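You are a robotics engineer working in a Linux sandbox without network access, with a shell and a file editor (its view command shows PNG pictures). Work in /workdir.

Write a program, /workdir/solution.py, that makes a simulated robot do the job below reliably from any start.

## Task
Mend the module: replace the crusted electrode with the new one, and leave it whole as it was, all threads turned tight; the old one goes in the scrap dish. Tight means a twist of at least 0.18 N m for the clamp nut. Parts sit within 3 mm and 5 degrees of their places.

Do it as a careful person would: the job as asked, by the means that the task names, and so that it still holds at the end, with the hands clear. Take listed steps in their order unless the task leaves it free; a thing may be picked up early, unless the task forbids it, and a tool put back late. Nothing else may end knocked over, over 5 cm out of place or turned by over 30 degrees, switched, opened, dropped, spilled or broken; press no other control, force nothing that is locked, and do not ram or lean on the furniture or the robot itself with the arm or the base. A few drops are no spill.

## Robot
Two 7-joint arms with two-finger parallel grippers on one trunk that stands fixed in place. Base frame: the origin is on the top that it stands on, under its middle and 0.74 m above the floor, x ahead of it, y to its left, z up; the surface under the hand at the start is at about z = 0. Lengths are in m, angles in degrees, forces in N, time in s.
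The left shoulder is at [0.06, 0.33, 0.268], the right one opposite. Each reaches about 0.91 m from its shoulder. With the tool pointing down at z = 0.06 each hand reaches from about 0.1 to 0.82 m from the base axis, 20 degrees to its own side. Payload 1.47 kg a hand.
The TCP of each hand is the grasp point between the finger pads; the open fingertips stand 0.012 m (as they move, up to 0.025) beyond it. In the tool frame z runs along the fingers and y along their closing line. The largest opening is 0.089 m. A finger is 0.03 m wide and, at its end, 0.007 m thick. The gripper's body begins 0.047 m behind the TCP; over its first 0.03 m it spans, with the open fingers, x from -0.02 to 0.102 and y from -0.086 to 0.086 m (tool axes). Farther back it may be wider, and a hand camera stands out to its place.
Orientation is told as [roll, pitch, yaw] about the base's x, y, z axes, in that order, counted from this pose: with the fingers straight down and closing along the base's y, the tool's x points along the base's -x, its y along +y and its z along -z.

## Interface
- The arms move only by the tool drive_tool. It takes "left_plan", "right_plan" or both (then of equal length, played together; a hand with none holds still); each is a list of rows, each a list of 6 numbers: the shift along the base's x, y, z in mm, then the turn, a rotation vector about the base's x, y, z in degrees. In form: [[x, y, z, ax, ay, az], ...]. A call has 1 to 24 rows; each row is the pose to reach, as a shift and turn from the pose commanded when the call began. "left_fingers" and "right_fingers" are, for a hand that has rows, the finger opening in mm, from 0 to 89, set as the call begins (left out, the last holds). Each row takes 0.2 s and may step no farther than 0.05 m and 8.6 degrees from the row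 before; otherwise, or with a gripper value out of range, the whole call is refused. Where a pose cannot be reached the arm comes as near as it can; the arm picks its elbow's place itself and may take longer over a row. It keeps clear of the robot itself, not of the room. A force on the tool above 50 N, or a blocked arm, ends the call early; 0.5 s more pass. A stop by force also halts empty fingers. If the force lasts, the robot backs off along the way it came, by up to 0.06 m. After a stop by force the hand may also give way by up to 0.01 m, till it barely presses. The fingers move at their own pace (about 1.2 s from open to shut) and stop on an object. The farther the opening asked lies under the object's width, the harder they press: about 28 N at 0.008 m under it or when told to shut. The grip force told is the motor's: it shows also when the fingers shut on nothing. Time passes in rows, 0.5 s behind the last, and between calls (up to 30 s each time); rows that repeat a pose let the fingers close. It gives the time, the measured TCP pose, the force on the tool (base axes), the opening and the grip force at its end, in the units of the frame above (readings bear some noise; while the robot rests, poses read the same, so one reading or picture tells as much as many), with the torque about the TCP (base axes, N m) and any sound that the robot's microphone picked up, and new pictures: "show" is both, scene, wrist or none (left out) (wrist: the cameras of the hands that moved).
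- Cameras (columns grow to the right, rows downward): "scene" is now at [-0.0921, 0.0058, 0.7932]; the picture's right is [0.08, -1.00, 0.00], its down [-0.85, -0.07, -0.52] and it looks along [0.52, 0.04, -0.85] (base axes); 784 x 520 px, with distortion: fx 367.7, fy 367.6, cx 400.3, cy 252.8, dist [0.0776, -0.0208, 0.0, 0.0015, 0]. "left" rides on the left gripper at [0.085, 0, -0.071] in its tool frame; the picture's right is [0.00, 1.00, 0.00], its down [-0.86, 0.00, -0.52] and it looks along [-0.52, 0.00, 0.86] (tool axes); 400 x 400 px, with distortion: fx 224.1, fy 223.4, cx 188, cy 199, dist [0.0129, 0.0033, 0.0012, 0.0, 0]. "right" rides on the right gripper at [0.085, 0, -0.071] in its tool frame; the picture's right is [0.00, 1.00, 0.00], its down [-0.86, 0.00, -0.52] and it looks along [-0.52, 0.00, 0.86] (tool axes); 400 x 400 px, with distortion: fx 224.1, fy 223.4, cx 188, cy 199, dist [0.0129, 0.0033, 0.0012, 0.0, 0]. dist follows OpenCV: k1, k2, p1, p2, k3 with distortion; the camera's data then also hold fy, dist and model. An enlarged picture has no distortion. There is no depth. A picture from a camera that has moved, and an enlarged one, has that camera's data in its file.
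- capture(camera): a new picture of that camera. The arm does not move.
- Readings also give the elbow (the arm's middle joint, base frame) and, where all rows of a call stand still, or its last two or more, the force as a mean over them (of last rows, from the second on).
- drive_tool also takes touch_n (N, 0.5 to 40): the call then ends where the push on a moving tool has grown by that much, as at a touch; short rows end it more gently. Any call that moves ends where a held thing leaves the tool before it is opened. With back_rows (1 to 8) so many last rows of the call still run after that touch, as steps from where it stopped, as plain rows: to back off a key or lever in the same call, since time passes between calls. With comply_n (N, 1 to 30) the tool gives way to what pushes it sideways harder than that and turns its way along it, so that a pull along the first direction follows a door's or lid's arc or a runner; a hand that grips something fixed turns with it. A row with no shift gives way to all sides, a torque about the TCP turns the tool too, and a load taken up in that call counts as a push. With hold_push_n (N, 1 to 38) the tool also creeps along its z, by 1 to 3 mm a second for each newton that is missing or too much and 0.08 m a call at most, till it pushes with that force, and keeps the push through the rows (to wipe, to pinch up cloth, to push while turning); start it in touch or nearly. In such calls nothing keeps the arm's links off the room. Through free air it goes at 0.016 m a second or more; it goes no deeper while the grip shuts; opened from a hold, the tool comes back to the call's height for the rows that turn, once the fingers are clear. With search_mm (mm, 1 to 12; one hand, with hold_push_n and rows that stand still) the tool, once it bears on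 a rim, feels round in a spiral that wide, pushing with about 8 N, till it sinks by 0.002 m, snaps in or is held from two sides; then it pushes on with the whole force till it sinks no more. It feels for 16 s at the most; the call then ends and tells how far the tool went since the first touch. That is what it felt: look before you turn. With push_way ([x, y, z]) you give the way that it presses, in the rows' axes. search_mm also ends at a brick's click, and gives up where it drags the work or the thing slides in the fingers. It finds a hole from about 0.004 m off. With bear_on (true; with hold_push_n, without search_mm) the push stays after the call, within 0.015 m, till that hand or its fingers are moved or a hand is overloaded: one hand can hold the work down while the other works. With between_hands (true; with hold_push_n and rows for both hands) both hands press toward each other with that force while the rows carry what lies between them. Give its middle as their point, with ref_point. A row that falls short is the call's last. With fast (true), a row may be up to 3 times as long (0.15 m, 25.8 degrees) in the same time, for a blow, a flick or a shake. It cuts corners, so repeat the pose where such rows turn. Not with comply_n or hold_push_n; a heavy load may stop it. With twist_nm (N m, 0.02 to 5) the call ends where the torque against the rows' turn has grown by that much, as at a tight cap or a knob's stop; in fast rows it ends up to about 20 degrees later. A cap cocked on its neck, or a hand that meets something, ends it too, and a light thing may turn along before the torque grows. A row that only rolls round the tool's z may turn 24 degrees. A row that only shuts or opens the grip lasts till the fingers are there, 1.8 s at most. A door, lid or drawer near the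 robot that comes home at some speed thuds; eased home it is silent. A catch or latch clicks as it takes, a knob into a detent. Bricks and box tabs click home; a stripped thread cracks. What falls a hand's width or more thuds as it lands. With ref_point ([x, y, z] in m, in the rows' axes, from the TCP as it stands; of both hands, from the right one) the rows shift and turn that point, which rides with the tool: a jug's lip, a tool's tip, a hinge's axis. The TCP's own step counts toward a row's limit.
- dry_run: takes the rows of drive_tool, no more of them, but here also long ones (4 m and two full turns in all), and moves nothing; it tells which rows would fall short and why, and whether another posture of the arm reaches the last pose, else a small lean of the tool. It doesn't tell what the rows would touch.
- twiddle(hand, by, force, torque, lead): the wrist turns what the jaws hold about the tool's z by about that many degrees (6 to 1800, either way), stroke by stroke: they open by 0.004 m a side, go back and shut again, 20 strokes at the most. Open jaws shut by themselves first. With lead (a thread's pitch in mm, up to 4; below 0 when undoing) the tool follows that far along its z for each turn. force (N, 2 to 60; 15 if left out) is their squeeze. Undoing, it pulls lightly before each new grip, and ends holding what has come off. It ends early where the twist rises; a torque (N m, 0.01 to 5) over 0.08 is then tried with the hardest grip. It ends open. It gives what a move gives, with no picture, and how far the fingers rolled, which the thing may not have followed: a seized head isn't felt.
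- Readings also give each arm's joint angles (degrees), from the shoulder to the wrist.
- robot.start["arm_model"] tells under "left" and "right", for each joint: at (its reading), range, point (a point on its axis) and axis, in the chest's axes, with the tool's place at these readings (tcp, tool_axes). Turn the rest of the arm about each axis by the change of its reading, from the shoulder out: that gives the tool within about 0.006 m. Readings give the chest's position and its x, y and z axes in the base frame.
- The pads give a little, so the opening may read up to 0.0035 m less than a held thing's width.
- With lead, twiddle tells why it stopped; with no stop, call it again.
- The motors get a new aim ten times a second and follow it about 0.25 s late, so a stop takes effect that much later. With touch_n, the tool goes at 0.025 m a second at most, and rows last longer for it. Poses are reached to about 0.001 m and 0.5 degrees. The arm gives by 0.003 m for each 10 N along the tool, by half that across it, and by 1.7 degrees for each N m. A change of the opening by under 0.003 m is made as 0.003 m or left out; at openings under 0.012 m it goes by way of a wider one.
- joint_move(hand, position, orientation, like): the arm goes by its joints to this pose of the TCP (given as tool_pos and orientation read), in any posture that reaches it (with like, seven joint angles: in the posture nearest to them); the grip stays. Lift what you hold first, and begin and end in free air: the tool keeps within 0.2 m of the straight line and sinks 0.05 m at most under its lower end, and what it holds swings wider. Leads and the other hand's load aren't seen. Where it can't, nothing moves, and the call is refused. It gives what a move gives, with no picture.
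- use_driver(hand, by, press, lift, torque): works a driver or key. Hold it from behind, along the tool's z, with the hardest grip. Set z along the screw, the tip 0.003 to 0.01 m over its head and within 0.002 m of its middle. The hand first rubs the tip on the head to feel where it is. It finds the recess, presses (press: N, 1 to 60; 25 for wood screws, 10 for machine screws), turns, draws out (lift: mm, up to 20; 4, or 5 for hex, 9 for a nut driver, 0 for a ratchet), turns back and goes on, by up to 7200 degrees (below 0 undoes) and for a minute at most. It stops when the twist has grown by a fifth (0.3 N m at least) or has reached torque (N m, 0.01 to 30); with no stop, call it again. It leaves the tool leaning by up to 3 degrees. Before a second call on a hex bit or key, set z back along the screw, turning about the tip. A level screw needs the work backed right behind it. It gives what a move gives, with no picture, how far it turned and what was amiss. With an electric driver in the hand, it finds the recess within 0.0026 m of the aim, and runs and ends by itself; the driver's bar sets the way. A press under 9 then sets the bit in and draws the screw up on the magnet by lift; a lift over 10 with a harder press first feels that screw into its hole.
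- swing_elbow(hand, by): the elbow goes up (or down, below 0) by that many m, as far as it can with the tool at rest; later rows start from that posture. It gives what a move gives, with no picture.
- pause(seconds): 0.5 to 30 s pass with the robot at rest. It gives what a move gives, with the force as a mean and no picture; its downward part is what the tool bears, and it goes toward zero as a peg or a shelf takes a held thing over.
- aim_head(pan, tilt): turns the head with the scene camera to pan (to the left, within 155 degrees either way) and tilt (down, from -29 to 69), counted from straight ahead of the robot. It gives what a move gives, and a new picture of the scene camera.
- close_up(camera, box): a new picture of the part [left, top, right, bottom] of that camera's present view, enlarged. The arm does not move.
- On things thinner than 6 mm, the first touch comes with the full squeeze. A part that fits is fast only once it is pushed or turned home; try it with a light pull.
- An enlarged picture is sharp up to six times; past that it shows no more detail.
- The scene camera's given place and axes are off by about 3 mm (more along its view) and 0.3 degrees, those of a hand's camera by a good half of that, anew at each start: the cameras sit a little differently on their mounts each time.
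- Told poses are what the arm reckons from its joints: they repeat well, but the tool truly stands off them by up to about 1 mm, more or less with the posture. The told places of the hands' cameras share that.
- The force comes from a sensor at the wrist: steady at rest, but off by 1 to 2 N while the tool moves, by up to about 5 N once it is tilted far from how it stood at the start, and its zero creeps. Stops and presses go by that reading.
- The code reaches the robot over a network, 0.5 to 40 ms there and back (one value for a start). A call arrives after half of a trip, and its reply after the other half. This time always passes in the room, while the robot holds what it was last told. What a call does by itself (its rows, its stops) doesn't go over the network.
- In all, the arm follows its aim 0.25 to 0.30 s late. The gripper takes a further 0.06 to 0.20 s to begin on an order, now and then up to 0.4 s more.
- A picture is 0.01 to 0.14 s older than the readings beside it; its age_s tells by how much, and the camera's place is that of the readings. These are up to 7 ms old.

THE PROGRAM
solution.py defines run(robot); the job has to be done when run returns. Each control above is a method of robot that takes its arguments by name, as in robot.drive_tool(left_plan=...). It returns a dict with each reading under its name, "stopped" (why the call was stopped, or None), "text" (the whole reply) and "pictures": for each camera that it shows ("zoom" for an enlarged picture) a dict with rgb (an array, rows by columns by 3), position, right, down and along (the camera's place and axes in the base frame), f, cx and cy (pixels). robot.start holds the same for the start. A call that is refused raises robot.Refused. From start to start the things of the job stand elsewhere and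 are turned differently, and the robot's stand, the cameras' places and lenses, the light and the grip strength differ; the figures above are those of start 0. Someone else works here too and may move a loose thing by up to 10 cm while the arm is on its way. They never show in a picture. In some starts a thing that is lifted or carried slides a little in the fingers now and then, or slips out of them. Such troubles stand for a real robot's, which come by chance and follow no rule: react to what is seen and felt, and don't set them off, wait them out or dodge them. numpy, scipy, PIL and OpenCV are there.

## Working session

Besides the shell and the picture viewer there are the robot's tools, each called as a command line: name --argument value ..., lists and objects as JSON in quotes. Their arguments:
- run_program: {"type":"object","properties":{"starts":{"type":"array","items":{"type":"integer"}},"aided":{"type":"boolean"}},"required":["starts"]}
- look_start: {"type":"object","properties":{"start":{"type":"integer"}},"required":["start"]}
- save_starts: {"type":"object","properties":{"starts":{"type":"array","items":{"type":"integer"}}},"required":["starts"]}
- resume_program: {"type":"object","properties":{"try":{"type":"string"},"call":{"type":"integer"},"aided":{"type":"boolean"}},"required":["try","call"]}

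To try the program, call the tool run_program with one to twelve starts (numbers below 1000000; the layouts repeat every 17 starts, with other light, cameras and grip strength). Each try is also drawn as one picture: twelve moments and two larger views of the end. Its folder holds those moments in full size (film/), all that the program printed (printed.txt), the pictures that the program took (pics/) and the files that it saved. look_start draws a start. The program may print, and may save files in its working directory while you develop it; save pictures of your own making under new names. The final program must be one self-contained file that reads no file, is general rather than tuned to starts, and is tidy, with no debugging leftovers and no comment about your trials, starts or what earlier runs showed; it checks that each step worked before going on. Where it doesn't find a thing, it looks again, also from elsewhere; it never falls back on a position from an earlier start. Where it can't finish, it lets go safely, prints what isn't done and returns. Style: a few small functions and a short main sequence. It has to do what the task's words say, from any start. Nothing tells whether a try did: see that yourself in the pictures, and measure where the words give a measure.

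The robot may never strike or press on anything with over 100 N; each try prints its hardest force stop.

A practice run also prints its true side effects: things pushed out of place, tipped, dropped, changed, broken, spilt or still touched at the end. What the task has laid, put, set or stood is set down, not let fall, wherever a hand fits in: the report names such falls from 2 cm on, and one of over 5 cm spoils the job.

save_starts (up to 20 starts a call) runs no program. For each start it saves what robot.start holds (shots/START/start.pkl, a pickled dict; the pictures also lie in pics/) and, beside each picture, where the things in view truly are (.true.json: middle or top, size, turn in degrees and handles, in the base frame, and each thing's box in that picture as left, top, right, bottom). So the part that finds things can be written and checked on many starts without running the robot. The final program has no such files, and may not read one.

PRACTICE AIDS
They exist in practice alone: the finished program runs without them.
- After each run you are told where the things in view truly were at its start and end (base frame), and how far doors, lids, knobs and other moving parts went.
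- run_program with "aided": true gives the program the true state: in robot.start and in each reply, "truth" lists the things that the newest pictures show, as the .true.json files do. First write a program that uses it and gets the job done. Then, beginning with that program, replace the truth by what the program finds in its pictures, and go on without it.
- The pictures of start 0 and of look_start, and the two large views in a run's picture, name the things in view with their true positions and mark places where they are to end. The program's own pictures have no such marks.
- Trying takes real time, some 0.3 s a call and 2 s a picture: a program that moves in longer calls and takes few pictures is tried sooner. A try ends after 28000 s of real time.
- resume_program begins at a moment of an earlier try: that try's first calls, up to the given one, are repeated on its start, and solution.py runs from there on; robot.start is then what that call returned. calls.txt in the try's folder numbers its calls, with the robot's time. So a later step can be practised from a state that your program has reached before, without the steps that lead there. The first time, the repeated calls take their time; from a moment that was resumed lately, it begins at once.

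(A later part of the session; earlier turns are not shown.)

```bash
cd /workdir; ls -la . src dev; cat src/a_base.py src/b_vision.py
```

```text
.:
total 40
drwxr-xr-x  8 agent agent 4096 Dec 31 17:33 .
drwxr-xr-x 22 root  root  4096 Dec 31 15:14 ..
drwxr-xr-x  2 agent agent 4096 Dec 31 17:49 dev
drwxr-xr-x  2 agent agent 4096 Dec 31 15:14 pics
drwxr-xr-x 40 agent agent 4096 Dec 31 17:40 runs
drwxr-xr-x 27 agent agent 4096 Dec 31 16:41 shots
-rw-r--r--  1 agent agent 4501 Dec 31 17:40 solution.py
drwxr-xr-x  2 agent agent 4096 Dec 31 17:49 src
drwxr-xr-x  3 agent agent 4096 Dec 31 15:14 start0

dev:
total 80
drwxr-xr-x 2 agent agent 4096 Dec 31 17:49 .
drwxr-xr-x 8 agent agent 4096 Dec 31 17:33 ..
-rw-r--r-- 1 agent agent  988 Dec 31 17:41 data.py
-rw-r--r-- 1 agent agent 1193 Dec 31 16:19 e1.py
-rw-r--r-- 1 agent agent  584 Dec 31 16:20 e2.py
-rw-r--r-- 1 agent agent  950 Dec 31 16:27 e3.py
-rw-r--r-- 1 agent agent 2102 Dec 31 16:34 e4.py
-rw-r--r-- 1 agent agent  756 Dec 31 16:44 e5.py
-rw-r--r-- 1 agent agent 1434 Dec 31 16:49 e6.py
-rw-r--r-- 1 agent agent 1367 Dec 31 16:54 e7.py
-rw-r--r-- 1 agent agent 2412 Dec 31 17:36 e8.py
-rw-r--r-- 1 agent agent  824 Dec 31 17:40 e9.py
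-rw-r--r-- 1 agent agent 2610 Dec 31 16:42 kin.py
-rw-r--r-- 1 agent agent 3677 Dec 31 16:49 lib.py
-rw-r--r-- 1 agent agent  402 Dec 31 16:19 mont.py
-rw-r--r-- 1 agent agent 1208 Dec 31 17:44 t1.py
-rw-r--r-- 1 agent agent 2699 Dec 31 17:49 t2.py
-rw-r--r-- 1 agent agent 4141 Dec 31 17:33 v1.py
-rw-r--r-- 1 agent agent 1151 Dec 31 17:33 vt.py

src:
total 48
drwxr-xr-x 2 agent agent  4096 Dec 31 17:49 .
drwxr-xr-x 8 agent agent  4096 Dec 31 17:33 ..
-rw-r--r-- 1 agent agent  5188 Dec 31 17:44 a_base.py
-rw-r--r-- 1 agent agent 11578 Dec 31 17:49 b_vision.py
-rw-r--r-- 1 agent agent  7550 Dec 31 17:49 c_arm.py
-rw-r--r-- 1 agent agent  8649 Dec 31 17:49 d_plan.py
"""Mend the electrode module: open it, swap the crusted electrode for the new one, close it again.

Lengths are in metres and angles in degrees. A pose is a 4 x 4 matrix in the base frame; a part's
own frame has its origin under its middle and its x axis along its length.
"""
from dataclasses import dataclass

import cv2
import numpy as np
from scipy import ndimage, optimize
from scipy.spatial.distance import cdist
from scipy.spatial.transform import Rotation


class Setback(Exception):
    """A step did not work."""


# ---------------------------------------------------------------- geometry

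DOWN = np.diag([-1.0, 1.0, -1.0, 1.0])  # the tool with its fingers straight down


def frame(position, rotation):
    pose = np.eye(4)
    pose[:3, :3], pose[:3, 3] = rotation, position
    return pose


def at(x=0.0, y=0.0, z=0.0, yaw=0.0, pitch=0.0):
    return frame([x, y, z], Rotation.from_euler("ZY", [yaw, pitch], degrees=True).as_matrix())


def nudge(step):
    """The pose for a shift and a rotation vector (radians)."""
    return frame(step[:3], Rotation.from_rotvec(step[3:]).as_matrix())


def apply(pose, points):
    return np.asarray(points) @ pose[:3, :3].T + pose[:3, 3]


def yaw_of(pose):
    return np.degrees(np.arctan2(-pose[0, 1], pose[1, 1]))


def wrap(angle, period=360):
    return (angle + period / 2) % period - period / 2


def apart(one, other):
    """The level distance between two poses."""
    return np.linalg.norm(one[:2, 3] - other[:2, 3])


def difference(start, goal):
    """The shift (m) and the rotation vector (degrees) from one pose to another, in base axes."""
    turn = Rotation.from_matrix(goal[:3, :3] @ start[:3, :3].T).as_rotvec(degrees=True)
    return np.r_[goal[:3, 3] - start[:3, 3], turn]


def box(length, width, bottom, top, x=0.0):
    return np.array([[x + a * length / 2, b * width / 2, z]
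                     for a in (-1, 1) for b in (-1, 1) for z in (bottom, top)])


def disc(diameter, z, x=0.0):
    angle = np.linspace(0, 2 * np.pi, 24, endpoint=False)
    return np.c_[x + diameter / 2 * np.cos(angle), diameter / 2 * np.sin(angle), np.full(24, z)]


def balls(corners, radius=0.008):
    """Balls (rows of x, y, z, radius) that fill the box around some corners."""
    low, high = corners.min(0), corners.max(0)
    inset = np.minimum(radius * 0.7, (high - low) / 2)
    ticks = [np.linspace(a, b, int((b - a) / (2.4 * radius) + 1.9)) for a, b in zip(low + inset, high - inset)]
    points = np.stack(np.meshgrid(*ticks), -1).reshape(-1, 3)
    return np.c_[points, np.full(len(points), radius)]


def moved(pose, shape):
    return np.c_[apply(pose, shape[:, :3]), shape[:, 3]]


# ---------------------------------------------------------------- parts

# A cue weighs red, green and blue so that a part stands out from what is around it.
DARK, YELLOW, RED = (-1 / 3, -1 / 3, -1 / 3), (0.25, 0.75, -1), (1, -1.5, 0.5)
GREEN, BLUE, ANY_EDGE = (-1, 1, 0), (-1, 0, 1), None

PITCH = 0.001  # of the studs' thread
THREAD = 0.006  # how far a nut rises before it is free
TIGHT = 0.29  # N m, well over the 0.18 asked for


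@dataclass(eq=False)
class Part:
    name: str
    shape: np.ndarray  # balls that fill it
    marks: list  # what a camera sees of it: (corners of a convex solid, cue)
    width: float = 0.0  # between the fingers
    grip_z: float = 0.0  # height of the TCP over its foot when it is held
    seat: np.ndarray = None  # its place in the module's frame
    pose: np.ndarray = None
    seated: bool = False
    round: bool = False

    @property
    def height(self):
        return (self.shape[:, 2] + 0.7 * self.shape[:, 3]).max()


def make_module():
    shape = np.r_[balls(box(0.24, 0.11, 0, 0.045)), balls(box(0.19, 0.04, 0.045, 0.122))]
    return Part("module", shape, [(box(0.214, 0.0498, 0.045, 0.051), DARK)])


def make_cover():
    handle = (box(0.046, 0.0135, 0.096, 0.11), DARK)
    return Part("cover", balls(box(0.22, 0.056, 0, 0.11)), [handle], 0.014, 0.121, at(z=0.045), seated=True)


def make_nut(x):
    return Part("nut", balls(disc(0.028, 0.008)), [(disc(0.0182, 0.016), YELLOW)], 0.0276, 0.028,
                at(x, z=0.111), seated=True, round=True)


def make_bar():
    holes = [(disc(0.0072, 0.012, x), DARK) for x in (-0.088, 0.088)]
    return Part("bar", balls(box(0.2, 0.02, 0, 0.012)), holes + [(box(0.2, 0.02, 0.012, 0.012), ANY_EDGE)],
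                0.02, 0.0275, at(z=0.099), seated=True)


def make_electrode(name, cue, x, seated=True):
    return Part(name, balls(box(0.022, 0.026, 0, 0.046)), [(box(0.0221, 0.026, 0.04, 0.046), cue)],
                0.026, 0.051, at(x, z=0.053), seated=seated)


def make_dish():
    corners = box(0.11, 0.09, 0, 0.025)
    return Part("dish", balls(corners), [(corners, YELLOW)])


LEAFLET_FOOT = np.array([[-0.21, -0.096, 0], [0.21, -0.096, 0], [0.21, 0.096, 0], [-0.21, 0.096, 0]])
LEAFLET_SHEET = np.array([[-0.21, -0.096, 0], [0.21, -0.096, 0], [0.21, 0.05, 0.265], [-0.21, 0.05, 0.265]])


def make_leaflet(pose):
    shape = balls(np.r_[LEAFLET_FOOT, LEAFLET_SHEET], 0.012)
    y, z = shape[:, 1], shape[:, 2]
    return Part("leaflet", shape[(y > -0.096 + 0.55 * z) & (y < 0.1 - 0.17 * z)], [], pose=pose)


# ---------------------------------------------------------------- vision

ON_BENCH = np.array([0.01, 0.01, 0, 0, 0, 0.2])  # how far a fit may shift (m) and turn (radians) a part
IN_HAND = np.array([0.005, 0.001, 0.002, 0.005, 0.03, 0.02])
MOUNT = np.array([0.002, 0.002, 0.002, 0.004, 0.004, 0.004])


class View:
    """A picture, with its colours relative to the bench, and the camera that took it."""

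    def __init__(self, picture, correction=np.eye(4)):
        axes = np.array([picture["right"], picture["down"], picture["along"]]).T
        self.camera = frame(picture["position"], Rotation.from_matrix(axes).as_matrix()) @ correction
        self.focal = np.array([picture["f"], picture.get("fy", picture["f"])])
        self.centre = np.array([picture["cx"], picture["cy"]])
        self.distortion = picture.get("dist", np.zeros(5))
        rgb = picture["rgb"].astype(np.float32)
        grey = rgb.mean(2)
        low, high = np.percentile(grey, [45, 90])
        self.rgb = rgb / np.median(rgb[(grey >= low) & (grey <= high)], axis=0)

    def local(self, points):
        return (points - self.camera[:3, 3]) @ self.camera[:3, :3]

    def pixels(self, local):
        k1, k2, p1, p2, k3 = self.distortion
        ray, skew = local[..., :2] / np.maximum(local[..., 2:], 1e-3), np.array([p2, p1])
        r2 = np.minimum((ray * ray).sum(-1, keepdims=True), 2.5)
        ray = ray * (1 + r2 * (k1 + r2 * (k2 + r2 * k3)) + 2 * (ray @ skew)[..., None]) + r2 * skew
        return ray * self.focal + self.centre

    def project(self, points):
        return self.pixels(self.local(points))

    def sample(self, pixels, image=None):
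        """The picture's (or a like image's) values at some pixels; NaN outside it."""
        pixels = pixels.astype(np.float32)
        return cv2.remap(self.rgb if image is None else image, pixels[..., 0], pixels[..., 1],
                         cv2.INTER_LINEAR, borderValue=(np.nan,) * 3)


def outline(view, pose, corners, count=48):
    """Points along a convex solid's silhouette, their pixels and the outward normals there."""
    order = cv2.convexHull(view.project(apply(pose, corners)).astype(np.float32), returnPoints=False)[:, 0]
    starts, sides = corners[order], corners[np.roll(order, -1)] - corners[order]
    lengths = np.linalg.norm(sides, axis=1) + 1e-9
    run = (np.arange(count) + 0.5) / count * lengths.sum()
    side = np.searchsorted(np.cumsum(lengths), run)
    along = (sides / lengths[:, None])[side]
    points = starts[side] + along * (run - (np.cumsum(lengths) - lengths)[side])[:, None]
    pixels = view.project(apply(pose, points))
    tangent = view.project(apply(pose, points + 1e-3 * along)) - pixels
    return points, pixels, tangent[:, ::-1] * [1, -1] / (np.linalg.norm(tangent, axis=1)[:, None] + 1e-9)


def edges(view, pixels, normals, span, cue):
    """How far along each normal the cue's edge lies (pixels), and how clear it is (0 to 1)."""
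    ticks = np.linspace(-1, 1, 33)
    offsets, half = ticks * span[:, None], np.maximum(span[:, None] / 6, 0.7)
    inner, outer = (view.sample(pixels[:, None] + (offsets + side)[..., None] * normals[:, None])
                    for side in (-half, half))
    step = np.nan_to_num(np.abs(inner - outer).mean(-1) if cue is None else (inner - outer) @ cue)
    best = np.argmax(step * (1 - 0.3 * ticks ** 2), axis=1)[:, None]
    peak = np.take_along_axis(step, best, 1)
    weight = np.maximum(step - 0.6 * peak, 0) * (np.abs(np.arange(33) - best) <= 8)
    return (weight * offsets).sum(1) / (weight.sum(1) + 1e-9), np.clip(peak[:, 0] / 0.06 - 0.3, 0, 1)


def fit(views, marks, guess, freedom=ON_BENCH, mount=np.zeros(6), spans=(5, 4, 3, 2, 1, 0.6, 0.6)):
    """Pull the marks' silhouettes onto the edges in the views, searching within narrowing spans (mm).

    Gives the pose, the share of each mark's outline that was found, and the camera's correction.
    """
    stiffness, shift = np.maximum(np.r_[freedom, mount], 1e-7) ** -2, np.zeros(12)
    for span in spans:
        pose, tilt = guess @ nudge(shift[:6]), np.linalg.inv(nudge(shift[6:]))
        normal, rhs, found = np.diag(stiffness), -stiffness * shift, []
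        for view in views:
            for corners, cue in marks:
                points, _, normals = outline(view, pose, corners)
                local = apply(tilt, view.local(apply(pose, points)))
                pixels, per_mm = view.pixels(local), view.focal[0] * 1e-3 / np.maximum(local[:, 2], 0.02)
                reach = np.maximum(span * per_mm, 1.5)
                error, clear = edges(view, pixels, normals, reach, cue)
                pull = np.stack([((view.pixels(local + 1e-5 * axis) - pixels) * normals).sum(1)
                                 for axis in np.eye(3)], 1) * 1e5
                own = pull @ view.camera[:3, :3].T @ pose[:3, :3]
                slope = np.c_[own, np.cross(points, own), -pull, np.cross(pull, local)]
                weight = clear / (1 + (error / reach * (1.5 if span > 2 else 3)) ** 2)
                normal, rhs = normal + slope.T @ (slope * weight[:, None]), rhs + slope.T @ (weight * error)
                found.append((clear * (np.abs(error) < np.maximum(0.7, 0.5 * per_mm))).mean())
        shift = shift + np.linalg.solve(normal, rhs)
    return guess @ nudge(shift[:6]), np.reshape(found, (len(views), -1)).mean(0), nudge(shift[6:])


def level_grid(centre, radius, cell, z=0.0):
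    ticks = np.arange(-radius, radius, cell)
    return np.stack(np.meshgrid(centre[0] + ticks, centre[1] + ticks, [z], indexing="ij"), -1)[:, :, 0]


def guesses(view, marks, centre, radius, z=0.0, count=5):
    """The poses near a point, upright at height z, at which the marks' colours match best."""
    marks = [(corners, cue) for corners, cue in marks if cue is not None]
    size = max(np.linalg.norm(corners[:, :2], axis=1).max() for corners, _ in marks)
    cell = max(0.002, (radius + size) / 230)
    half, grid = int(size / cell) + 3, level_grid(centre, radius + size, cell, z)
    layers = []
    for corners, cue in marks:
        rgb = view.sample(view.project(grid + [0, 0, corners[:, 2].max()]))
        image = np.nan_to_num(np.minimum(rgb, 1) @ cue + 1 if cue == DARK else
                              np.clip(rgb @ cue / (rgb.mean(-1) + 0.15), 0, 1)).astype(np.float32)
        layers.append(image - cv2.GaussianBlur(image, (0, 0), 0.006 / cell))
    best, best_yaw = np.zeros(grid.shape[:2]), np.zeros(grid.shape[:2])
    for yaw in np.arange(0, 360, np.degrees(2 * cell / size)):
        score = 0
        for (corners, _), layer in zip(marks, layers):
            stencil = np.zeros((2 * half + 1,) * 2, np.float32)
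            polygon = np.round((apply(at(yaw=yaw), corners)[:, 1::-1] / cell + half) * 16).astype(np.int32)
            cv2.fillConvexPoly(stencil, cv2.convexHull(polygon), 1, shift=4)
            ideal = (stencil * (stencil - cv2.GaussianBlur(stencil, (0, 0), 0.006 / cell, borderType=0))).sum()
            score = score + np.sqrt(np.maximum(cv2.filter2D(layer, -1, stencil / ideal), 0))
        best, best_yaw = np.maximum(best, score), np.where(score > best, yaw, best_yaw)
    best[np.linalg.norm(grid[..., :2] - centre[:2], axis=-1) > radius] = 0
    peaks = np.argwhere((best == ndimage.maximum_filter(best, int(0.03 / cell))) & (best > 0.25 * len(marks)))
    peaks = sorted(map(tuple, peaks), key=lambda peak: -best[peak])[:count]
    return [at(*grid[peak], best_yaw[peak]) for peak in peaks]


def find(view, marks, centre, radius, z=0.0):
    """Where the marks may be near a point: (share of the outline found, pose), best first."""
    fits = [fit([view], marks, guess @ at(yaw=yaw))
            for guess in guesses(view, marks, centre, radius, z) for yaw in (0, 90)]
    return sorted(((found.mean(), pose) for pose, found, _ in fits), key=lambda hit: -hit[0])


def find_leaflet(view, near):
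    """The pose at which the leaflet's stand covers the beige area near a point best; None if none does."""
    rgb = cv2.blur(view.rgb, (3, 3))
    tint = (rgb @ YELLOW / (rgb.mean(2) + 0.1)).astype(np.float32)
    tint -= np.nanpercentile(view.sample(view.project(level_grid(near, 0.3, 0.01)), tint), 35)
    beige = np.clip((tint - 0.032) / 0.02, -1, 1)[::2, ::2]

    def misfit(x):
        pose, area = at(x[0], x[1], yaw=x[2]), np.zeros(beige.shape, np.uint8)
        for face in (LEAFLET_FOOT, LEAFLET_SHEET):
            cv2.fillConvexPoly(area, np.round(view.project(apply(pose, face)) * 8).astype(np.int32), 1, shift=4)
        return -beige[area > 0].sum() if np.linalg.norm(x[:2] - near[:2]) < 0.55 else 0

    starts = sorted((np.array([*point[:2], yaw]) for point in level_grid(near, 0.48, 0.06).reshape(-1, 3)
                     for yaw in range(0, 360, 20)), key=misfit)
    fits = [optimize.minimize(misfit, x, method="Nelder-Mead",
                              options={"initial_simplex": x + np.eye(4, 3) * [0.04, 0.04, 12]})
            for x in starts[:20]]
    best = min(fits, key=lambda result: result.fun)
    return at(best.x[0], best.x[1], yaw=best.x[2]) if best.fun < -500 else None


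class BenchMap:
    """From the scene picture: how much bare bench there is around a point, and how far a wall is."""

    CELL, RADIUS, CENTRE = 0.005, 0.9, np.array([0.35, 0.0])

    def __init__(self, view, known, on_bench):
        """known: balls around what hides the bench; on_bench: poses of things that stand on it."""
        grid = level_grid(self.CENTRE, self.RADIUS, self.CELL)
        pixels, shadow = view.project(grid), np.zeros(view.rgb.shape[:2], np.float32)
        for centre, radius, depth in zip(view.project(known[:, :3]), known[:, 3], view.local(known[:, :3])[:, 2]):
            if depth > 0.05:
                cv2.circle(shadow, centre.astype(int), int(1.3 * radius * view.focal[0] / depth) + 2, 1, -1)
        seen = view.sample(pixels, shadow) == 0
        rgb = np.nan_to_num(view.sample(pixels, cv2.GaussianBlur(view.rgb, (0, 0), 1.2)))
        grey = rgb.mean(2) + 0.05
        plain = ndimage.morphological_gradient(np.log(grey), 3) < 0.09
        plain &= seen & (np.ptp(rgb, axis=2) / grey < 0.12)
        regions, _ = ndimage.label(ndimage.binary_opening(plain, iterations=3))
        close = np.any([np.linalg.norm(grid - pose[:3, 3], axis=2) < 0.12 for pose in on_bench], axis=0)
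        level = np.median(grey[close & plain])
        bench = np.isin(regions, [region for region in np.unique(regions[close])
                                  if region and np.median(grey[close & (regions == region)]) > 0.7 * level])
        top = np.zeros(bench.shape, np.uint8)
        cv2.fillConvexPoly(top, cv2.convexHull(np.argwhere(bench)[:, ::-1].astype(np.int32)), 1)
        wall = ndimage.binary_opening(seen & (top == 0) & (rgb.max(2) > 0.8 * level), iterations=3)
        self.bench, self.wall, self.rgb, self.seen, self.top = bench, wall, rgb, seen, top  # DEV
        self.bare = ndimage.distance_transform_edt(bench) * self.CELL
        self.to_wall = ndimage.distance_transform_edt(np.pad(~wall[1:-1, 1:-1], 1)) * self.CELL

    def cells(self, points):
        cells = ((points[..., :2] - self.CENTRE + self.RADIUS) / self.CELL + 0.5).astype(int)
        return tuple(np.moveaxis(np.clip(cells, 0, len(self.bare) - 1), -1, 0))

    def read(self, layer, points):
        return layer[self.cells(points)]

    def distance_to(self, shapes):
        """A layer with the level distance to some small balls."""
        empty = np.ones(self.bare.shape, bool)
        empty[self.cells(shapes)] = False
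        return ndimage.distance_transform_edt(empty) * self.CELL - 0.008
```

```bash
cd /workdir; cat src/c_arm.py src/d_plan.py
```

```text
# ---------------------------------------------------------------- arms

# Balls around the hand in its own frame: fingers, linkages, camera, body.
HAND = np.array([[0, 0.022, 0.006, 0.018], [0, -0.022, 0.006, 0.018], [0, 0.035, -0.024, 0.024],
                 [0, -0.035, -0.024, 0.024], [0, 0.055, -0.072, 0.032], [0, -0.055, -0.072, 0.032],
                 [0.078, 0.03, -0.076, 0.03], [0.078, -0.03, -0.076, 0.03], [0.04, 0, -0.08, 0.034],
                 [0.06, 0, -0.115, 0.035], [0, 0, -0.1, 0.053], [0, 0, -0.15, 0.053]])
FINGERTIP = 0.025  # beyond the TCP


class Arm:
    """One arm: its readings, its kinematics and its plain moves."""

    def __init__(self, robot, side, readings):
        self.robot, self.side, self.readings = robot, side, readings
        model = readings["arm_model"][side]
        chest = frame(readings["chest position"], np.array(readings["chest axes"]).T)
        self.zero, self.limits = np.array(model["at"]), np.array(model["range"])
        self.points, self.axes = apply(chest, model["point"]), np.array(model["axis"]) @ chest[:3, :3].T
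        self.tool = chest @ frame(model["tcp"], Rotation.from_matrix(np.array(model["tool_axes"]).T).as_matrix())
        self.shoulder = at(*self.chain(np.zeros(7))[0][1])
        outward = np.sign(self.shoulder[1, 3])
        self.home = at(0.36, 0.3 * outward, 0.45, -90 * outward) @ DOWN
        self.correction = np.eye(4)  # of the hand camera's told place
        self.load, self.hold = None, None  # the part in the fingers, and its pose in the tool's frame

    def read(self, name):
        return np.array(self.readings[f"{self.side}_{name}"])

    @property
    def pose(self):
        turn = Rotation.from_euler("xyz", self.read("orientation"), degrees=True).as_matrix()
        return frame(self.read("tool_pos"), turn) @ DOWN

    @property
    def joints(self):
        return self.read("joint angles")

    def chain(self, joints):
        """The joints' places and axes and the tool's pose at some joint angles."""
        turns = Rotation.from_rotvec(self.axes * np.radians(joints - self.zero)[:, None]).as_matrix()
        link, points, axes = np.eye(4), [], []
        for point, axis, turn in zip(self.points, self.axes, turns):
            points.append(apply(link, point))
            axes.append(link[:3, :3] @ axis)
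            link = link @ frame(point - turn @ point, turn)
        return np.array(points), np.array(axes), link @ self.tool

    def solve(self, goal):
        """Joint angles for a tool pose with the elbow up, or None."""
        x, y = (goal - self.shoulder)[:2, 3]
        bearing, sense = np.degrees(np.arctan2(y, x)), np.sign(self.axes[0, 2])
        bend = np.clip(215 - 220 * np.hypot(x, y), 50, 165)
        joints = np.array([sense * bearing, 115 - bend, 0, bend, 0, 65, -sense * wrap(yaw_of(goal) - bearing - 180)])
        for _ in range(25):
            points, axes, tool = self.chain(joints)
            error = difference(tool, goal) * np.repeat([1, np.radians(0.3)], 3)
            if np.linalg.norm(error) < 1e-4:
                joints[6] = wrap(joints[6])
                return joints if self.slack(joints) > 2 else None
            jacobian = np.r_[np.cross(axes, tool[:3, 3] - points).T, 0.3 * axes.T] * [1, 1, 0, 1, 1, 1, 1]
            step = np.degrees(jacobian.T @ np.linalg.solve(jacobian @ jacobian.T + 1e-5 * np.eye(6), error))
            joints = joints + step / max(1, np.abs(step).max() / 20)
        return None

    def slack(self, joints):
        """Degrees left to the nearest joint stop or to the outstretched elbow."""
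        return min((joints - self.limits[:, 0]).min(), (self.limits[:, 1] - joints).min(), joints[3] - 32)

    def within_reach(self, goal):
        """The goal, drawn toward the middle of the arm's reach as far as is needed."""
        distance = apart(goal, self.shoulder)
        way = (goal - self.shoulder)[:2, 3] / distance * np.sign(0.42 - distance)
        for shift in np.arange(0, 0.3, 0.015):
            for yaw in (0, 12, -12):
                pose = at(*way * shift) @ goal @ at(yaw=yaw)
                if self.solve(pose) is not None:
                    return pose
        raise Setback(f"the {self.side} arm cannot get there")

    def body(self, joints):
        """Balls around the arm from the upper arm on, the hand and what it holds."""
        points, axes, tool = self.chain(joints)
        forearm = axes[4] * ((points[3] - points[5]) @ axes[4])
        links = [[*(points[1] + points[2]) / 2, 0.062], [*points[2], 0.065], [*points[3], 0.075]]
        links += [[*points[5] + share * forearm, 0.055] for share in (0.8, 0.6, 0.4, 0.2, 0)]
        links += [[*tool[:3, 3] - back * tool[:3, 2], 0.05] for back in (0.2, 0.25)]
        load = moved(tool @ self.hold, self.load.shape) if self.load else np.zeros((0, 4))
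        return np.r_[links, moved(tool, HAND), load]

    def call(self, control, **arguments):
        """Use a control; gives why it stopped early, if it did."""
        try:
            reply = getattr(self.robot, control)(**arguments)
        except self.robot.Refused as refusal:
            raise Setback(f"{control} was refused: {refusal}") from None
        self.readings.update(reply)
        if self.load and self.read("finger_gap") < self.load.width - 0.006:
            part, self.load = self.load, None
            part.pose = at(*(self.pose @ self.hold)[:2, 3], yaw=yaw_of(self.pose @ self.hold))
            raise Setback(f"the {part.name} slipped out of the fingers")
        return reply["stopped"]

    def drive(self, rows, **options):
        """Rows of shifts (m) and rotation vectors (degrees) from the pose last commanded."""
        plan = (np.reshape(rows, (-1, 6)) * np.repeat([1000, 1], 3)).tolist()
        return self.call("drive_tool", **{f"{self.side}_plan": plan}, **options)

    def shift(self, change, step=0.02, turn=8, **options):
        count = int(min(24, max(np.linalg.norm(change[:3]) / step, np.linalg.norm(change[3:]) / turn) + 1))
        return self.drive(np.outer(np.arange(1, count + 1) / count, change), **options)

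    def move(self, goal, step=0.02, **options):
        return self.shift(difference(self.pose, goal), step, **options)

    def lift(self, height, step=0.02, **options):
        return self.shift([0, 0, height, 0, 0, 0], step, **options)

    def spin(self, angle, rise=0.0, **options):
        return self.shift([0, 0, rise, 0, 0, angle], turn=23, **options)

    def settle(self, goal):
        """Trim the last fraction of a millimetre, in free air."""
        for _ in range(4):
            error = difference(self.pose, goal)
            if np.linalg.norm(error[:2]) < 0.0003 and abs(error[2]) < 0.0007 and np.linalg.norm(error[3:]) < 0.2:
                break
            self.shift(error, 0.004)

    def fingers(self, opening):
        self.drive(np.zeros(6), **{f"{self.side}_fingers": 1000 * opening})

    def swing(self, joints):
        """Go to a posture by the joints."""
        goal = self.chain(joints)[2]
        angles = Rotation.from_matrix((goal @ DOWN)[:3, :3]).as_euler("xyz", degrees=True)
        stopped = self.call("joint_move", hand=self.side, position=goal[:3, 3].tolist(),
                            orientation=angles.tolist(), like=joints.tolist())
        if stopped or np.linalg.norm(difference(self.pose, goal)[:3]) > 0.01:
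            raise Setback(f"the {self.side} arm fell short: {stopped}")

    def look(self):
        return View(self.robot.capture(camera=self.side)["pictures"][self.side], self.correction)


# ---------------------------------------------------------------- the bench, and planning on it

TRUNK = np.array([[-0.01, 0, z, 0.055 if z < 0.1 else 0.04] for z in np.arange(0.03, 0.8, 0.04)])
CLEAR_Z = 0.175  # a hand or its load is clear of all loose parts above this height
ROOMY = 0.03  # a clearance past which more does not matter


class Bench:
    """The robot's arms and all that is known of the things before them."""

    def __init__(self, robot):
        self.robot, self.readings = robot, dict(robot.start)
        self.arms = [Arm(robot, side, self.readings) for side in ("left", "right")]
        self.module, self.cover, self.bar, self.dish = make_module(), make_cover(), make_bar(), make_dish()
        self.nuts = [make_nut(-0.088), make_nut(0.088)]
        self.old = make_electrode("crusted electrode", RED, -0.028)
        self.new = make_electrode("new electrode", RED, -0.028, seated=False)
        self.others = [make_electrode("electrode", cue, x) for cue, x in ((YELLOW, -0.056), (GREEN, 0), (BLUE, 0.028))]
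        self.parts = [self.module, self.cover, self.bar, self.dish, *self.nuts, self.old, self.new]
        self.map, self.worker = None, None

    def other(self, arm):
        return self.arms[1 - self.arms.index(arm)]

    def pose_of(self, part):
        return self.module.pose @ part.seat if part.seated else part.pose

    def marks_of(self, part):
        """What a camera sees of a part; of the module, also of what shows of the parts in it."""
        if part is not self.module:
            return part.marks
        shown = [self.cover, *self.nuts] if self.bar.seated else self.others
        return part.marks + [(apply(inner.seat, inner.marks[0][0]), inner.marks[0][1]) for inner in shown if inner.seated]

    def things(self, ignore=()):
        """Balls that fill the things on the bench. What is in the module is ignored with it."""
        ignore = [*ignore, *(arm.load for arm in self.arms)]
        return np.concatenate([moved(self.pose_of(part), part.shape) for part in self.parts
                               if self.pose_of(part) is not None and part not in ignore
                               and not (part.seated and self.module in ignore)] + [np.zeros((0, 4))])

    def obstacles(self, arm, ignore=()):
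        other = self.other(arm)
        bases = [[*each.shoulder[:2, 3], z, 0.062] for each in self.arms for z in (0.03, 0.08, 0.13)]
        shoulder = [[*other.shoulder[:2, 3], z, 0.08] for z in (0.2, 0.27)]
        return np.r_[self.things(ignore), TRUNK, bases, shoulder, other.body(other.solve(other.home))[:10 + len(HAND)]]

    def clearance(self, arm, joints, obstacles):
        body = arm.body(joints)
        to_things = (cdist(body[:, :3], obstacles[:, :3]) - obstacles[:, 3]).min(1)
        gaps = np.minimum(to_things, self.map.read(self.map.to_wall, body)) - body[:, 3]
        return min(gaps.min(), (body[:10, 2] - body[:10, 3]).min(), ROOMY)

    def ease(self, arm, pose, obstacles):
        """How well an arm can be at a pose: its clearance, less if its joints are near their ends."""
        joints = arm.solve(pose)
        return -1.0 if joints is None else min(self.clearance(arm, joints, obstacles), 0.002 * arm.slack(joints))


def hover(arm, pose):
    """A pose over the given one at which the hand and its load are clear of the loose parts."""
    hang = max(FINGERTIP, arm.hold[2, 3] if arm.load else 0)
    return arm.within_reach(at(z=max(0.03, CLEAR_Z + hang - pose[2, 3])) @ pose)


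def travel(bench, arm, goal):
    """Go through free air to a pose, by the lowest way that keeps clear of everything."""
    other = bench.other(arm)
    if apart(other.pose, other.home) > 0.01 and goal is not arm.home:
        travel(bench, other, other.home)
    obstacles, start, end = bench.obstacles(arm), arm.joints, arm.solve(goal)

    def risk(route):
        samples = [joints for a, b in zip([start] + route, route)
                   for joints in np.linspace(a, b, int(np.abs(b - a).max() / 6) + 4)[1:]]
        gaps = np.array([bench.clearance(arm, joints, obstacles) for joints in samples])
        return ((1 - gaps / ROOMY) ** 3).mean() + 5 * max(0, 1 - gaps.min() / 0.015) ** 2

    def by_way_of(height):
        ups = [at(z=height - pose[2, 3]) @ pose for pose in (arm.pose, goal) if pose[2, 3] < height - 0.01]
        return [arm.solve(arm.within_reach(pose)) for pose in ups] + [end]

    routes = [(risk([end]), [end])]
    for height in (0.26, 0.32, 0.38, 0.44, 0.5):
        if routes[-1][0] > 0.05 * len(routes):
            route = by_way_of(height)
            routes.append((risk(route) + 0.03 * len(routes), route))
    log("travel", arm.side, [round(r, 2) for r, _ in routes])  # DEV
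    for joints in min(routes, key=lambda option: option[0])[1]:
        arm.swing(joints)


def grips(part, leaning=False):
    """Tool poses, in a part's frame, at which the fingers can take it."""
    if leaning:
        return [at(z=part.grip_z - 0.017 * min(1, abs(pitch) / 30), yaw=yaw + skew, pitch=pitch) @ at(z=0.008 * bool(pitch)) @ DOWN
                for yaw in (0, 90, 180, 270) for skew in (0, 15, -15) for pitch in (0, 20, -20, 35, -35, 50)]
    return [at(z=part.grip_z, yaw=yaw) @ DOWN for yaw in range(0, 360, 30 if part.round else 180)]


def best_pose(bench, arm, poses, ignore):
    """Of some tool poses, the easiest for an arm (the least turn decides among equals), and its ease."""
    obstacles = bench.obstacles(arm, ignore)
    eases = [bench.ease(arm, pose, obstacles) for pose in poses]
    turns = [abs(wrap(yaw_of(pose) - yaw_of(arm.pose))) for pose in poses]
    best = np.argmax(np.array(eases) - 1e-5 * np.array(turns))
    return poses[best], eases[best]


def ease_over(bench, arm, part, pose, ignore):
    """How well an arm can hold a part from straight above at a pose."""
    return best_pose(bench, arm, [pose @ grip for grip in grips(part)], [part, *ignore])[1]


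def stroke_range(bench, arm, nut):
    """The widest range of tool yaws (low, high) through which the hand can turn over a nut."""
    place = bench.pose_of(nut)[:3, 3] + [0, 0, nut.grip_z]
    x, y = place[:2] - arm.shoulder[:2, 3]
    yaws = np.degrees(np.arctan2(y, x)) + 180 + np.arange(-160, 161, 10)
    obstacles = bench.obstacles(arm, [bench.module])
    eases = np.array([bench.ease(arm, at(*place, yaw) @ DOWN, obstacles) for yaw in yaws])
    runs, count = ndimage.label(eases >= max(0.003, min(0.018, 0.6 * eases.max())))
    if not count:
        return 0, 0
    widest = yaws[runs == np.argmax(np.bincount(runs)[1:]) + 1]
    return widest[0], widest[-1]


def merit(bench, arm):
    """How well an arm is placed for the work on the module, and for the way to the loose parts."""
    work = [ease_over(bench, arm, part, bench.pose_of(part), [bench.module]) for part in (bench.cover, *bench.nuts)]
    strokes = [np.ptp(stroke_range(bench, arm, nut)) for nut in bench.nuts]
    errands = [ease_over(bench, arm, bench.new, part.pose, [part]) for part in (bench.new, bench.dish)]
    return min(work) + 4e-5 * min(strokes) + 0.004 * sum(ease > 0.008 for ease in errands)


def free_place(bench, arm, takers):
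    """A bare place to set down what an arm holds, from which one of the takers can have it again."""
    part, obstacles = arm.load, bench.obstacles(arm)
    points = level_grid(arm.shoulder[:2, 3], 0.66, 0.02).reshape(-1, 3)
    points = points[(bench.map.read(bench.map.bare, points) > 0.02) & (points[:, 0] > 0.05)]
    places = np.array([at(*point, yaw) for yaw in range(0, 360, 20) for point in points])
    length, width = np.ptp(part.shape[:, :2], axis=0) + 0.012
    spine = places[:, None, :3, 3] + np.linspace(-0.5, 0.5, 7)[:, None] * (length - width) * places[:, None, :3, 0]
    bare = bench.map.read(bench.map.bare, spine).min(1) - width / 2
    spare = bench.map.read(bench.map.distance_to(bench.things()), spine).min(1) - width / 2
    turn = np.abs(wrap(np.degrees(np.arctan2(places[:, 1, 0], places[:, 0, 0])) - yaw_of(arm.pose @ arm.hold)))
    order = np.argsort(np.linalg.norm((places - bench.module.pose)[:, :2, 3], axis=1) + 4e-4 * turn)
    for care in (1, 0.7, 0.4):
        fits = (bare > care * 0.03) & (spare > care * (0.05 + 0.5 * part.height))
        for place in places[order[fits[order]]]:
            if (all(0.27 - 0.1 * (1 - care) < apart(place, each.shoulder) < 0.66 for each in (arm, takers[0]))
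                    and bench.ease(arm, place @ np.linalg.inv(arm.hold), obstacles) > care * 0.02
                    and ease_over(bench, takers[0], part, place, []) > care * 0.02):
                return place
    raise Setback(f"there is no room to set the {part.name} down")
```

```bash
cd /workdir; cat dev/data.py dev/vt.py dev/t2.py dev/mont.py; ls runs
```

```text
import glob,pickle,json,numpy as np
from vt import load
def truth(layout):
    t={}
    for s in (layout,layout+17):
        for f in glob.glob(f'/workdir/shots/{s}/pics/*.true.json'):
            for x in json.load(open(f))['things']:
                if 'centre' in x: t.setdefault(x['name'],x)
    extra={4:(.189,.37,-36),9:(.18,.341,-168),10:(.01,-.149,4),11:(.25,.305,123),5:(.221,.503,-107),8:(.336,.394,-100),1:(.609,-.346,44),2:(.518,.438,-36)}
    if 'new electrode' not in t and layout in extra: e=extra[layout]; t['new electrode']=dict(centre=[e[0],e[1],.023],yaw=e[2])
    return t
def surveys():
    out=[]
    for f in sorted(glob.glob('/workdir/runs/009_start*/survey.pkl')):
        d=pickle.load(open(f,'rb')); out.append((int(f.split('start')[1].split('/')[0]),d))
    for f in sorted(glob.glob('/workdir/runs/014_start*/pics/00[1-9]_scene.png')):
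        out.append((int(f.split('start')[1].split('/')[0]),{'scene':load(f)}))
    return sorted(out,key=lambda x:x[0]%17)
import numpy as np, cv2, json
from PIL import Image
def load(f):
    d=json.load(open(f.replace('.png','.json'))); d['rgb']=np.array(Image.open(f).convert('RGB')); return d
def proj(p,X):
    A=np.array([p['right'],p['down'],p['along']]); c=(np.asarray(X)-p['position'])@A.T
    x=c[...,0]/c[...,2]; y=c[...,1]/c[...,2]; k1,k2,p1,p2,k3=p.get('dist',[0]*5); r=x*x+y*y; g=1+r*(k1+r*(k2+r*k3))
    return np.stack([p['f']*(x*g+2*p1*x*y+p2*(r+2*x*x))+p['cx'],p.get('fy',p['f'])*(y*g+p1*(r+2*y*y)+2*p2*x*y)+p['cy']],-1)
def plane(p,o,a,b,ra,rb,res):
    A,B=np.meshgrid(np.arange(ra[0],ra[1],res),np.arange(rb[1],rb[0],-res))
    uv=proj(p,np.array(o)+A[...,None]*a+B[...,None]*b).astype(np.float32)
    im=cv2.remap(p['rgb'],uv[...,0],uv[...,1],cv2.INTER_CUBIC)
    for t in np.arange(np.ceil(ra[0]*100),ra[1]*100): 
        x=int(round((t/100-ra[0])/res)); cv2.line(im,(x,0),(x,6),(255,0,255)); cv2.putText(im,str(int(t)),(x-5,17),0,0.35,(255,0,255))
    for t in np.arange(np.ceil(rb[0]*100),rb[1]*100): 
        y=int(round((rb[1]-t/100)/res)); cv2.line(im,(0,y),(6,y),(255,0,255)); cv2.putText(im,str(int(t)),(8,y+4),0,0.35,(255,0,255))
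    return im
import sys,time,pickle; sys.path.insert(0,'dev')
from data import *
def log(*a): pass
exec(''.join(open(f'src/{n}.py').read() for n in ('a_base','b_vision','c_arm','d_plan')))
D={9:(.226,-.174,-119),11:(.203,-.178,-71)}
class Fake: start=pickle.load(open('shots/0/start.pkl','rb'))
def setq(a,q):
    T=a.chain(q)[2]; a.readings.update({a.side+'_joint angles':q,a.side+'_tool_pos':T[:3,3],a.side+'_orientation':Rotation.from_matrix((T@DOWN)[:3,:3]).as_euler('xyz',degrees=True)})
def setup(s,d):
    t=truth(s%17)
    if s%17 in D: e=D[s%17]; t['scrap dish']=dict(centre=e[:2],yaw=e[2])
    b=Bench(Fake); P=lambda n: at(*t[n]['centre'][:2],yaw=t[n]['yaw'])
    b.module.pose,b.new.pose,b.dish.pose=P('electrode module'),P('new electrode'),P('scrap dish'); b.parts.append(make_leaflet(P('module leaflet')))
    for a in b.arms: setq(a,a.solve(a.home))
    known=np.r_[b.things(),TRUNK,np.concatenate([np.r_[a.body(a.joints),[[*a.shoulder[:2,3],z,.075] for z in (0.02,.1,.18,.27)]] for a in b.arms])]
    b.map=BenchMap(View(d['scene']),known,[b.module.pose,b.new.pose,b.dish.pose]); return b
if __name__=='__main__':
  ims=[]; done=set()
  for s,d in surveys()[::-1]:
    if s%17 in done: continue
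    done.add(s%17); t0=time.time(); b=setup(s,d); m=b.map
    me=[merit(b,a) for a in b.arms]; w=b.worker=b.arms[np.argmax(me)]
    line=f'{s%17:2d} {w.side:5s} merit {me[0]:.3f} {me[1]:.3f} strokes {[int(np.ptp(stroke_range(b,w,n))) for n in b.nuts]} new {ease_over(b,w,b.new,b.new.pose,[]):.3f} dish {[round(ease_over(b,a,b.new,b.dish.pose,[b.dish]),3) for a in (w,b.other(w))]}'
    if ease_over(b,w,b.new,b.new.pose,[])<0.008:
        for a in b.arms:
            T,e=best_pose(b,a,[b.new.pose@g for g in grips(b.new,True)],[b.new]); line+=f' lean {a.side} {e:.3f} {np.degrees(np.arccos(-T[2,2])):.0f}'
    for p in (b.cover,*b.nuts,b.bar):
        T,e=best_pose(b,w,[b.pose_of(p)@g for g in grips(p)],[b.module]); setq(w,w.solve(T)); w.load,w.hold=p,np.linalg.inv(T)@b.pose_of(p); p.pose=b.pose_of(p); p.seated=False
        try: p.pose=free_place(b,w,[w])
        except Setback as x: line+=str(x)
        w.load=None
    print(line,'%.1fs'%(time.time()-t0))
    im=np.clip(m.rgb*150,0,255); im[m.bench]=im[m.bench]*.7+[0,60,0]; im[m.wall]=[255,0,0]; im[~m.seen]*=.5; im=im.astype(np.uint8).copy()
    for p in b.parts: im[m.cells(moved(b.pose_of(p),p.shape))]=(255,0,255) if p in (b.cover,b.bar,*b.nuts) else (255,255,0)
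    im=np.ascontiguousarray(im[::-1,::-1][40:320,20:340]); cv2.putText(im,f'{s%17} {w.side}',(5,20),0,.6,(0,255,255),2); ims.append(im)
  ims=ims[::-1]+[0*ims[0]]*(18-len(ims))
  cv2.imwrite('/tmp/m.png',np.vstack([np.hstack(ims[i:i+6]) for i in range(0,18,6)])[...,::-1])
import sys,glob
from PIL import Image, ImageDraw
fs=sys.argv[2:]; n=int(sys.argv[1])
ims=[Image.open(f).convert('RGB') for f in fs]
w=max(i.width for i in ims); h=max(i.height for i in ims)
W=Image.new('RGB',(w*n,h*((len(ims)+n-1)//n)))
for i,(f,im) in enumerate(zip(fs,ims)):
    ImageDraw.Draw(im).text((3,3),f.split('/')[-1],fill=(255,0,255))
    W.paste(im,((i%n)*w,(i//n)*h))
W.save('/tmp/m.png')
002_start9
003_start0
004_start0
005_start0
006_start0
008_start17
008_start18
008_start19
008_start20
008_start21
008_start22
008_start24
008_start25
008_start26
008_start27
008_start28
009_start29
009_start30
009_start31
009_start32
009_start33
009_start40
010_start0
011_start0
012_start0
013_start0
014_start102
014_start103
014_start104
014_start105
014_start106
014_start107
014_start109
014_start110
014_start111
014_start112
014_start113
014_start114
```

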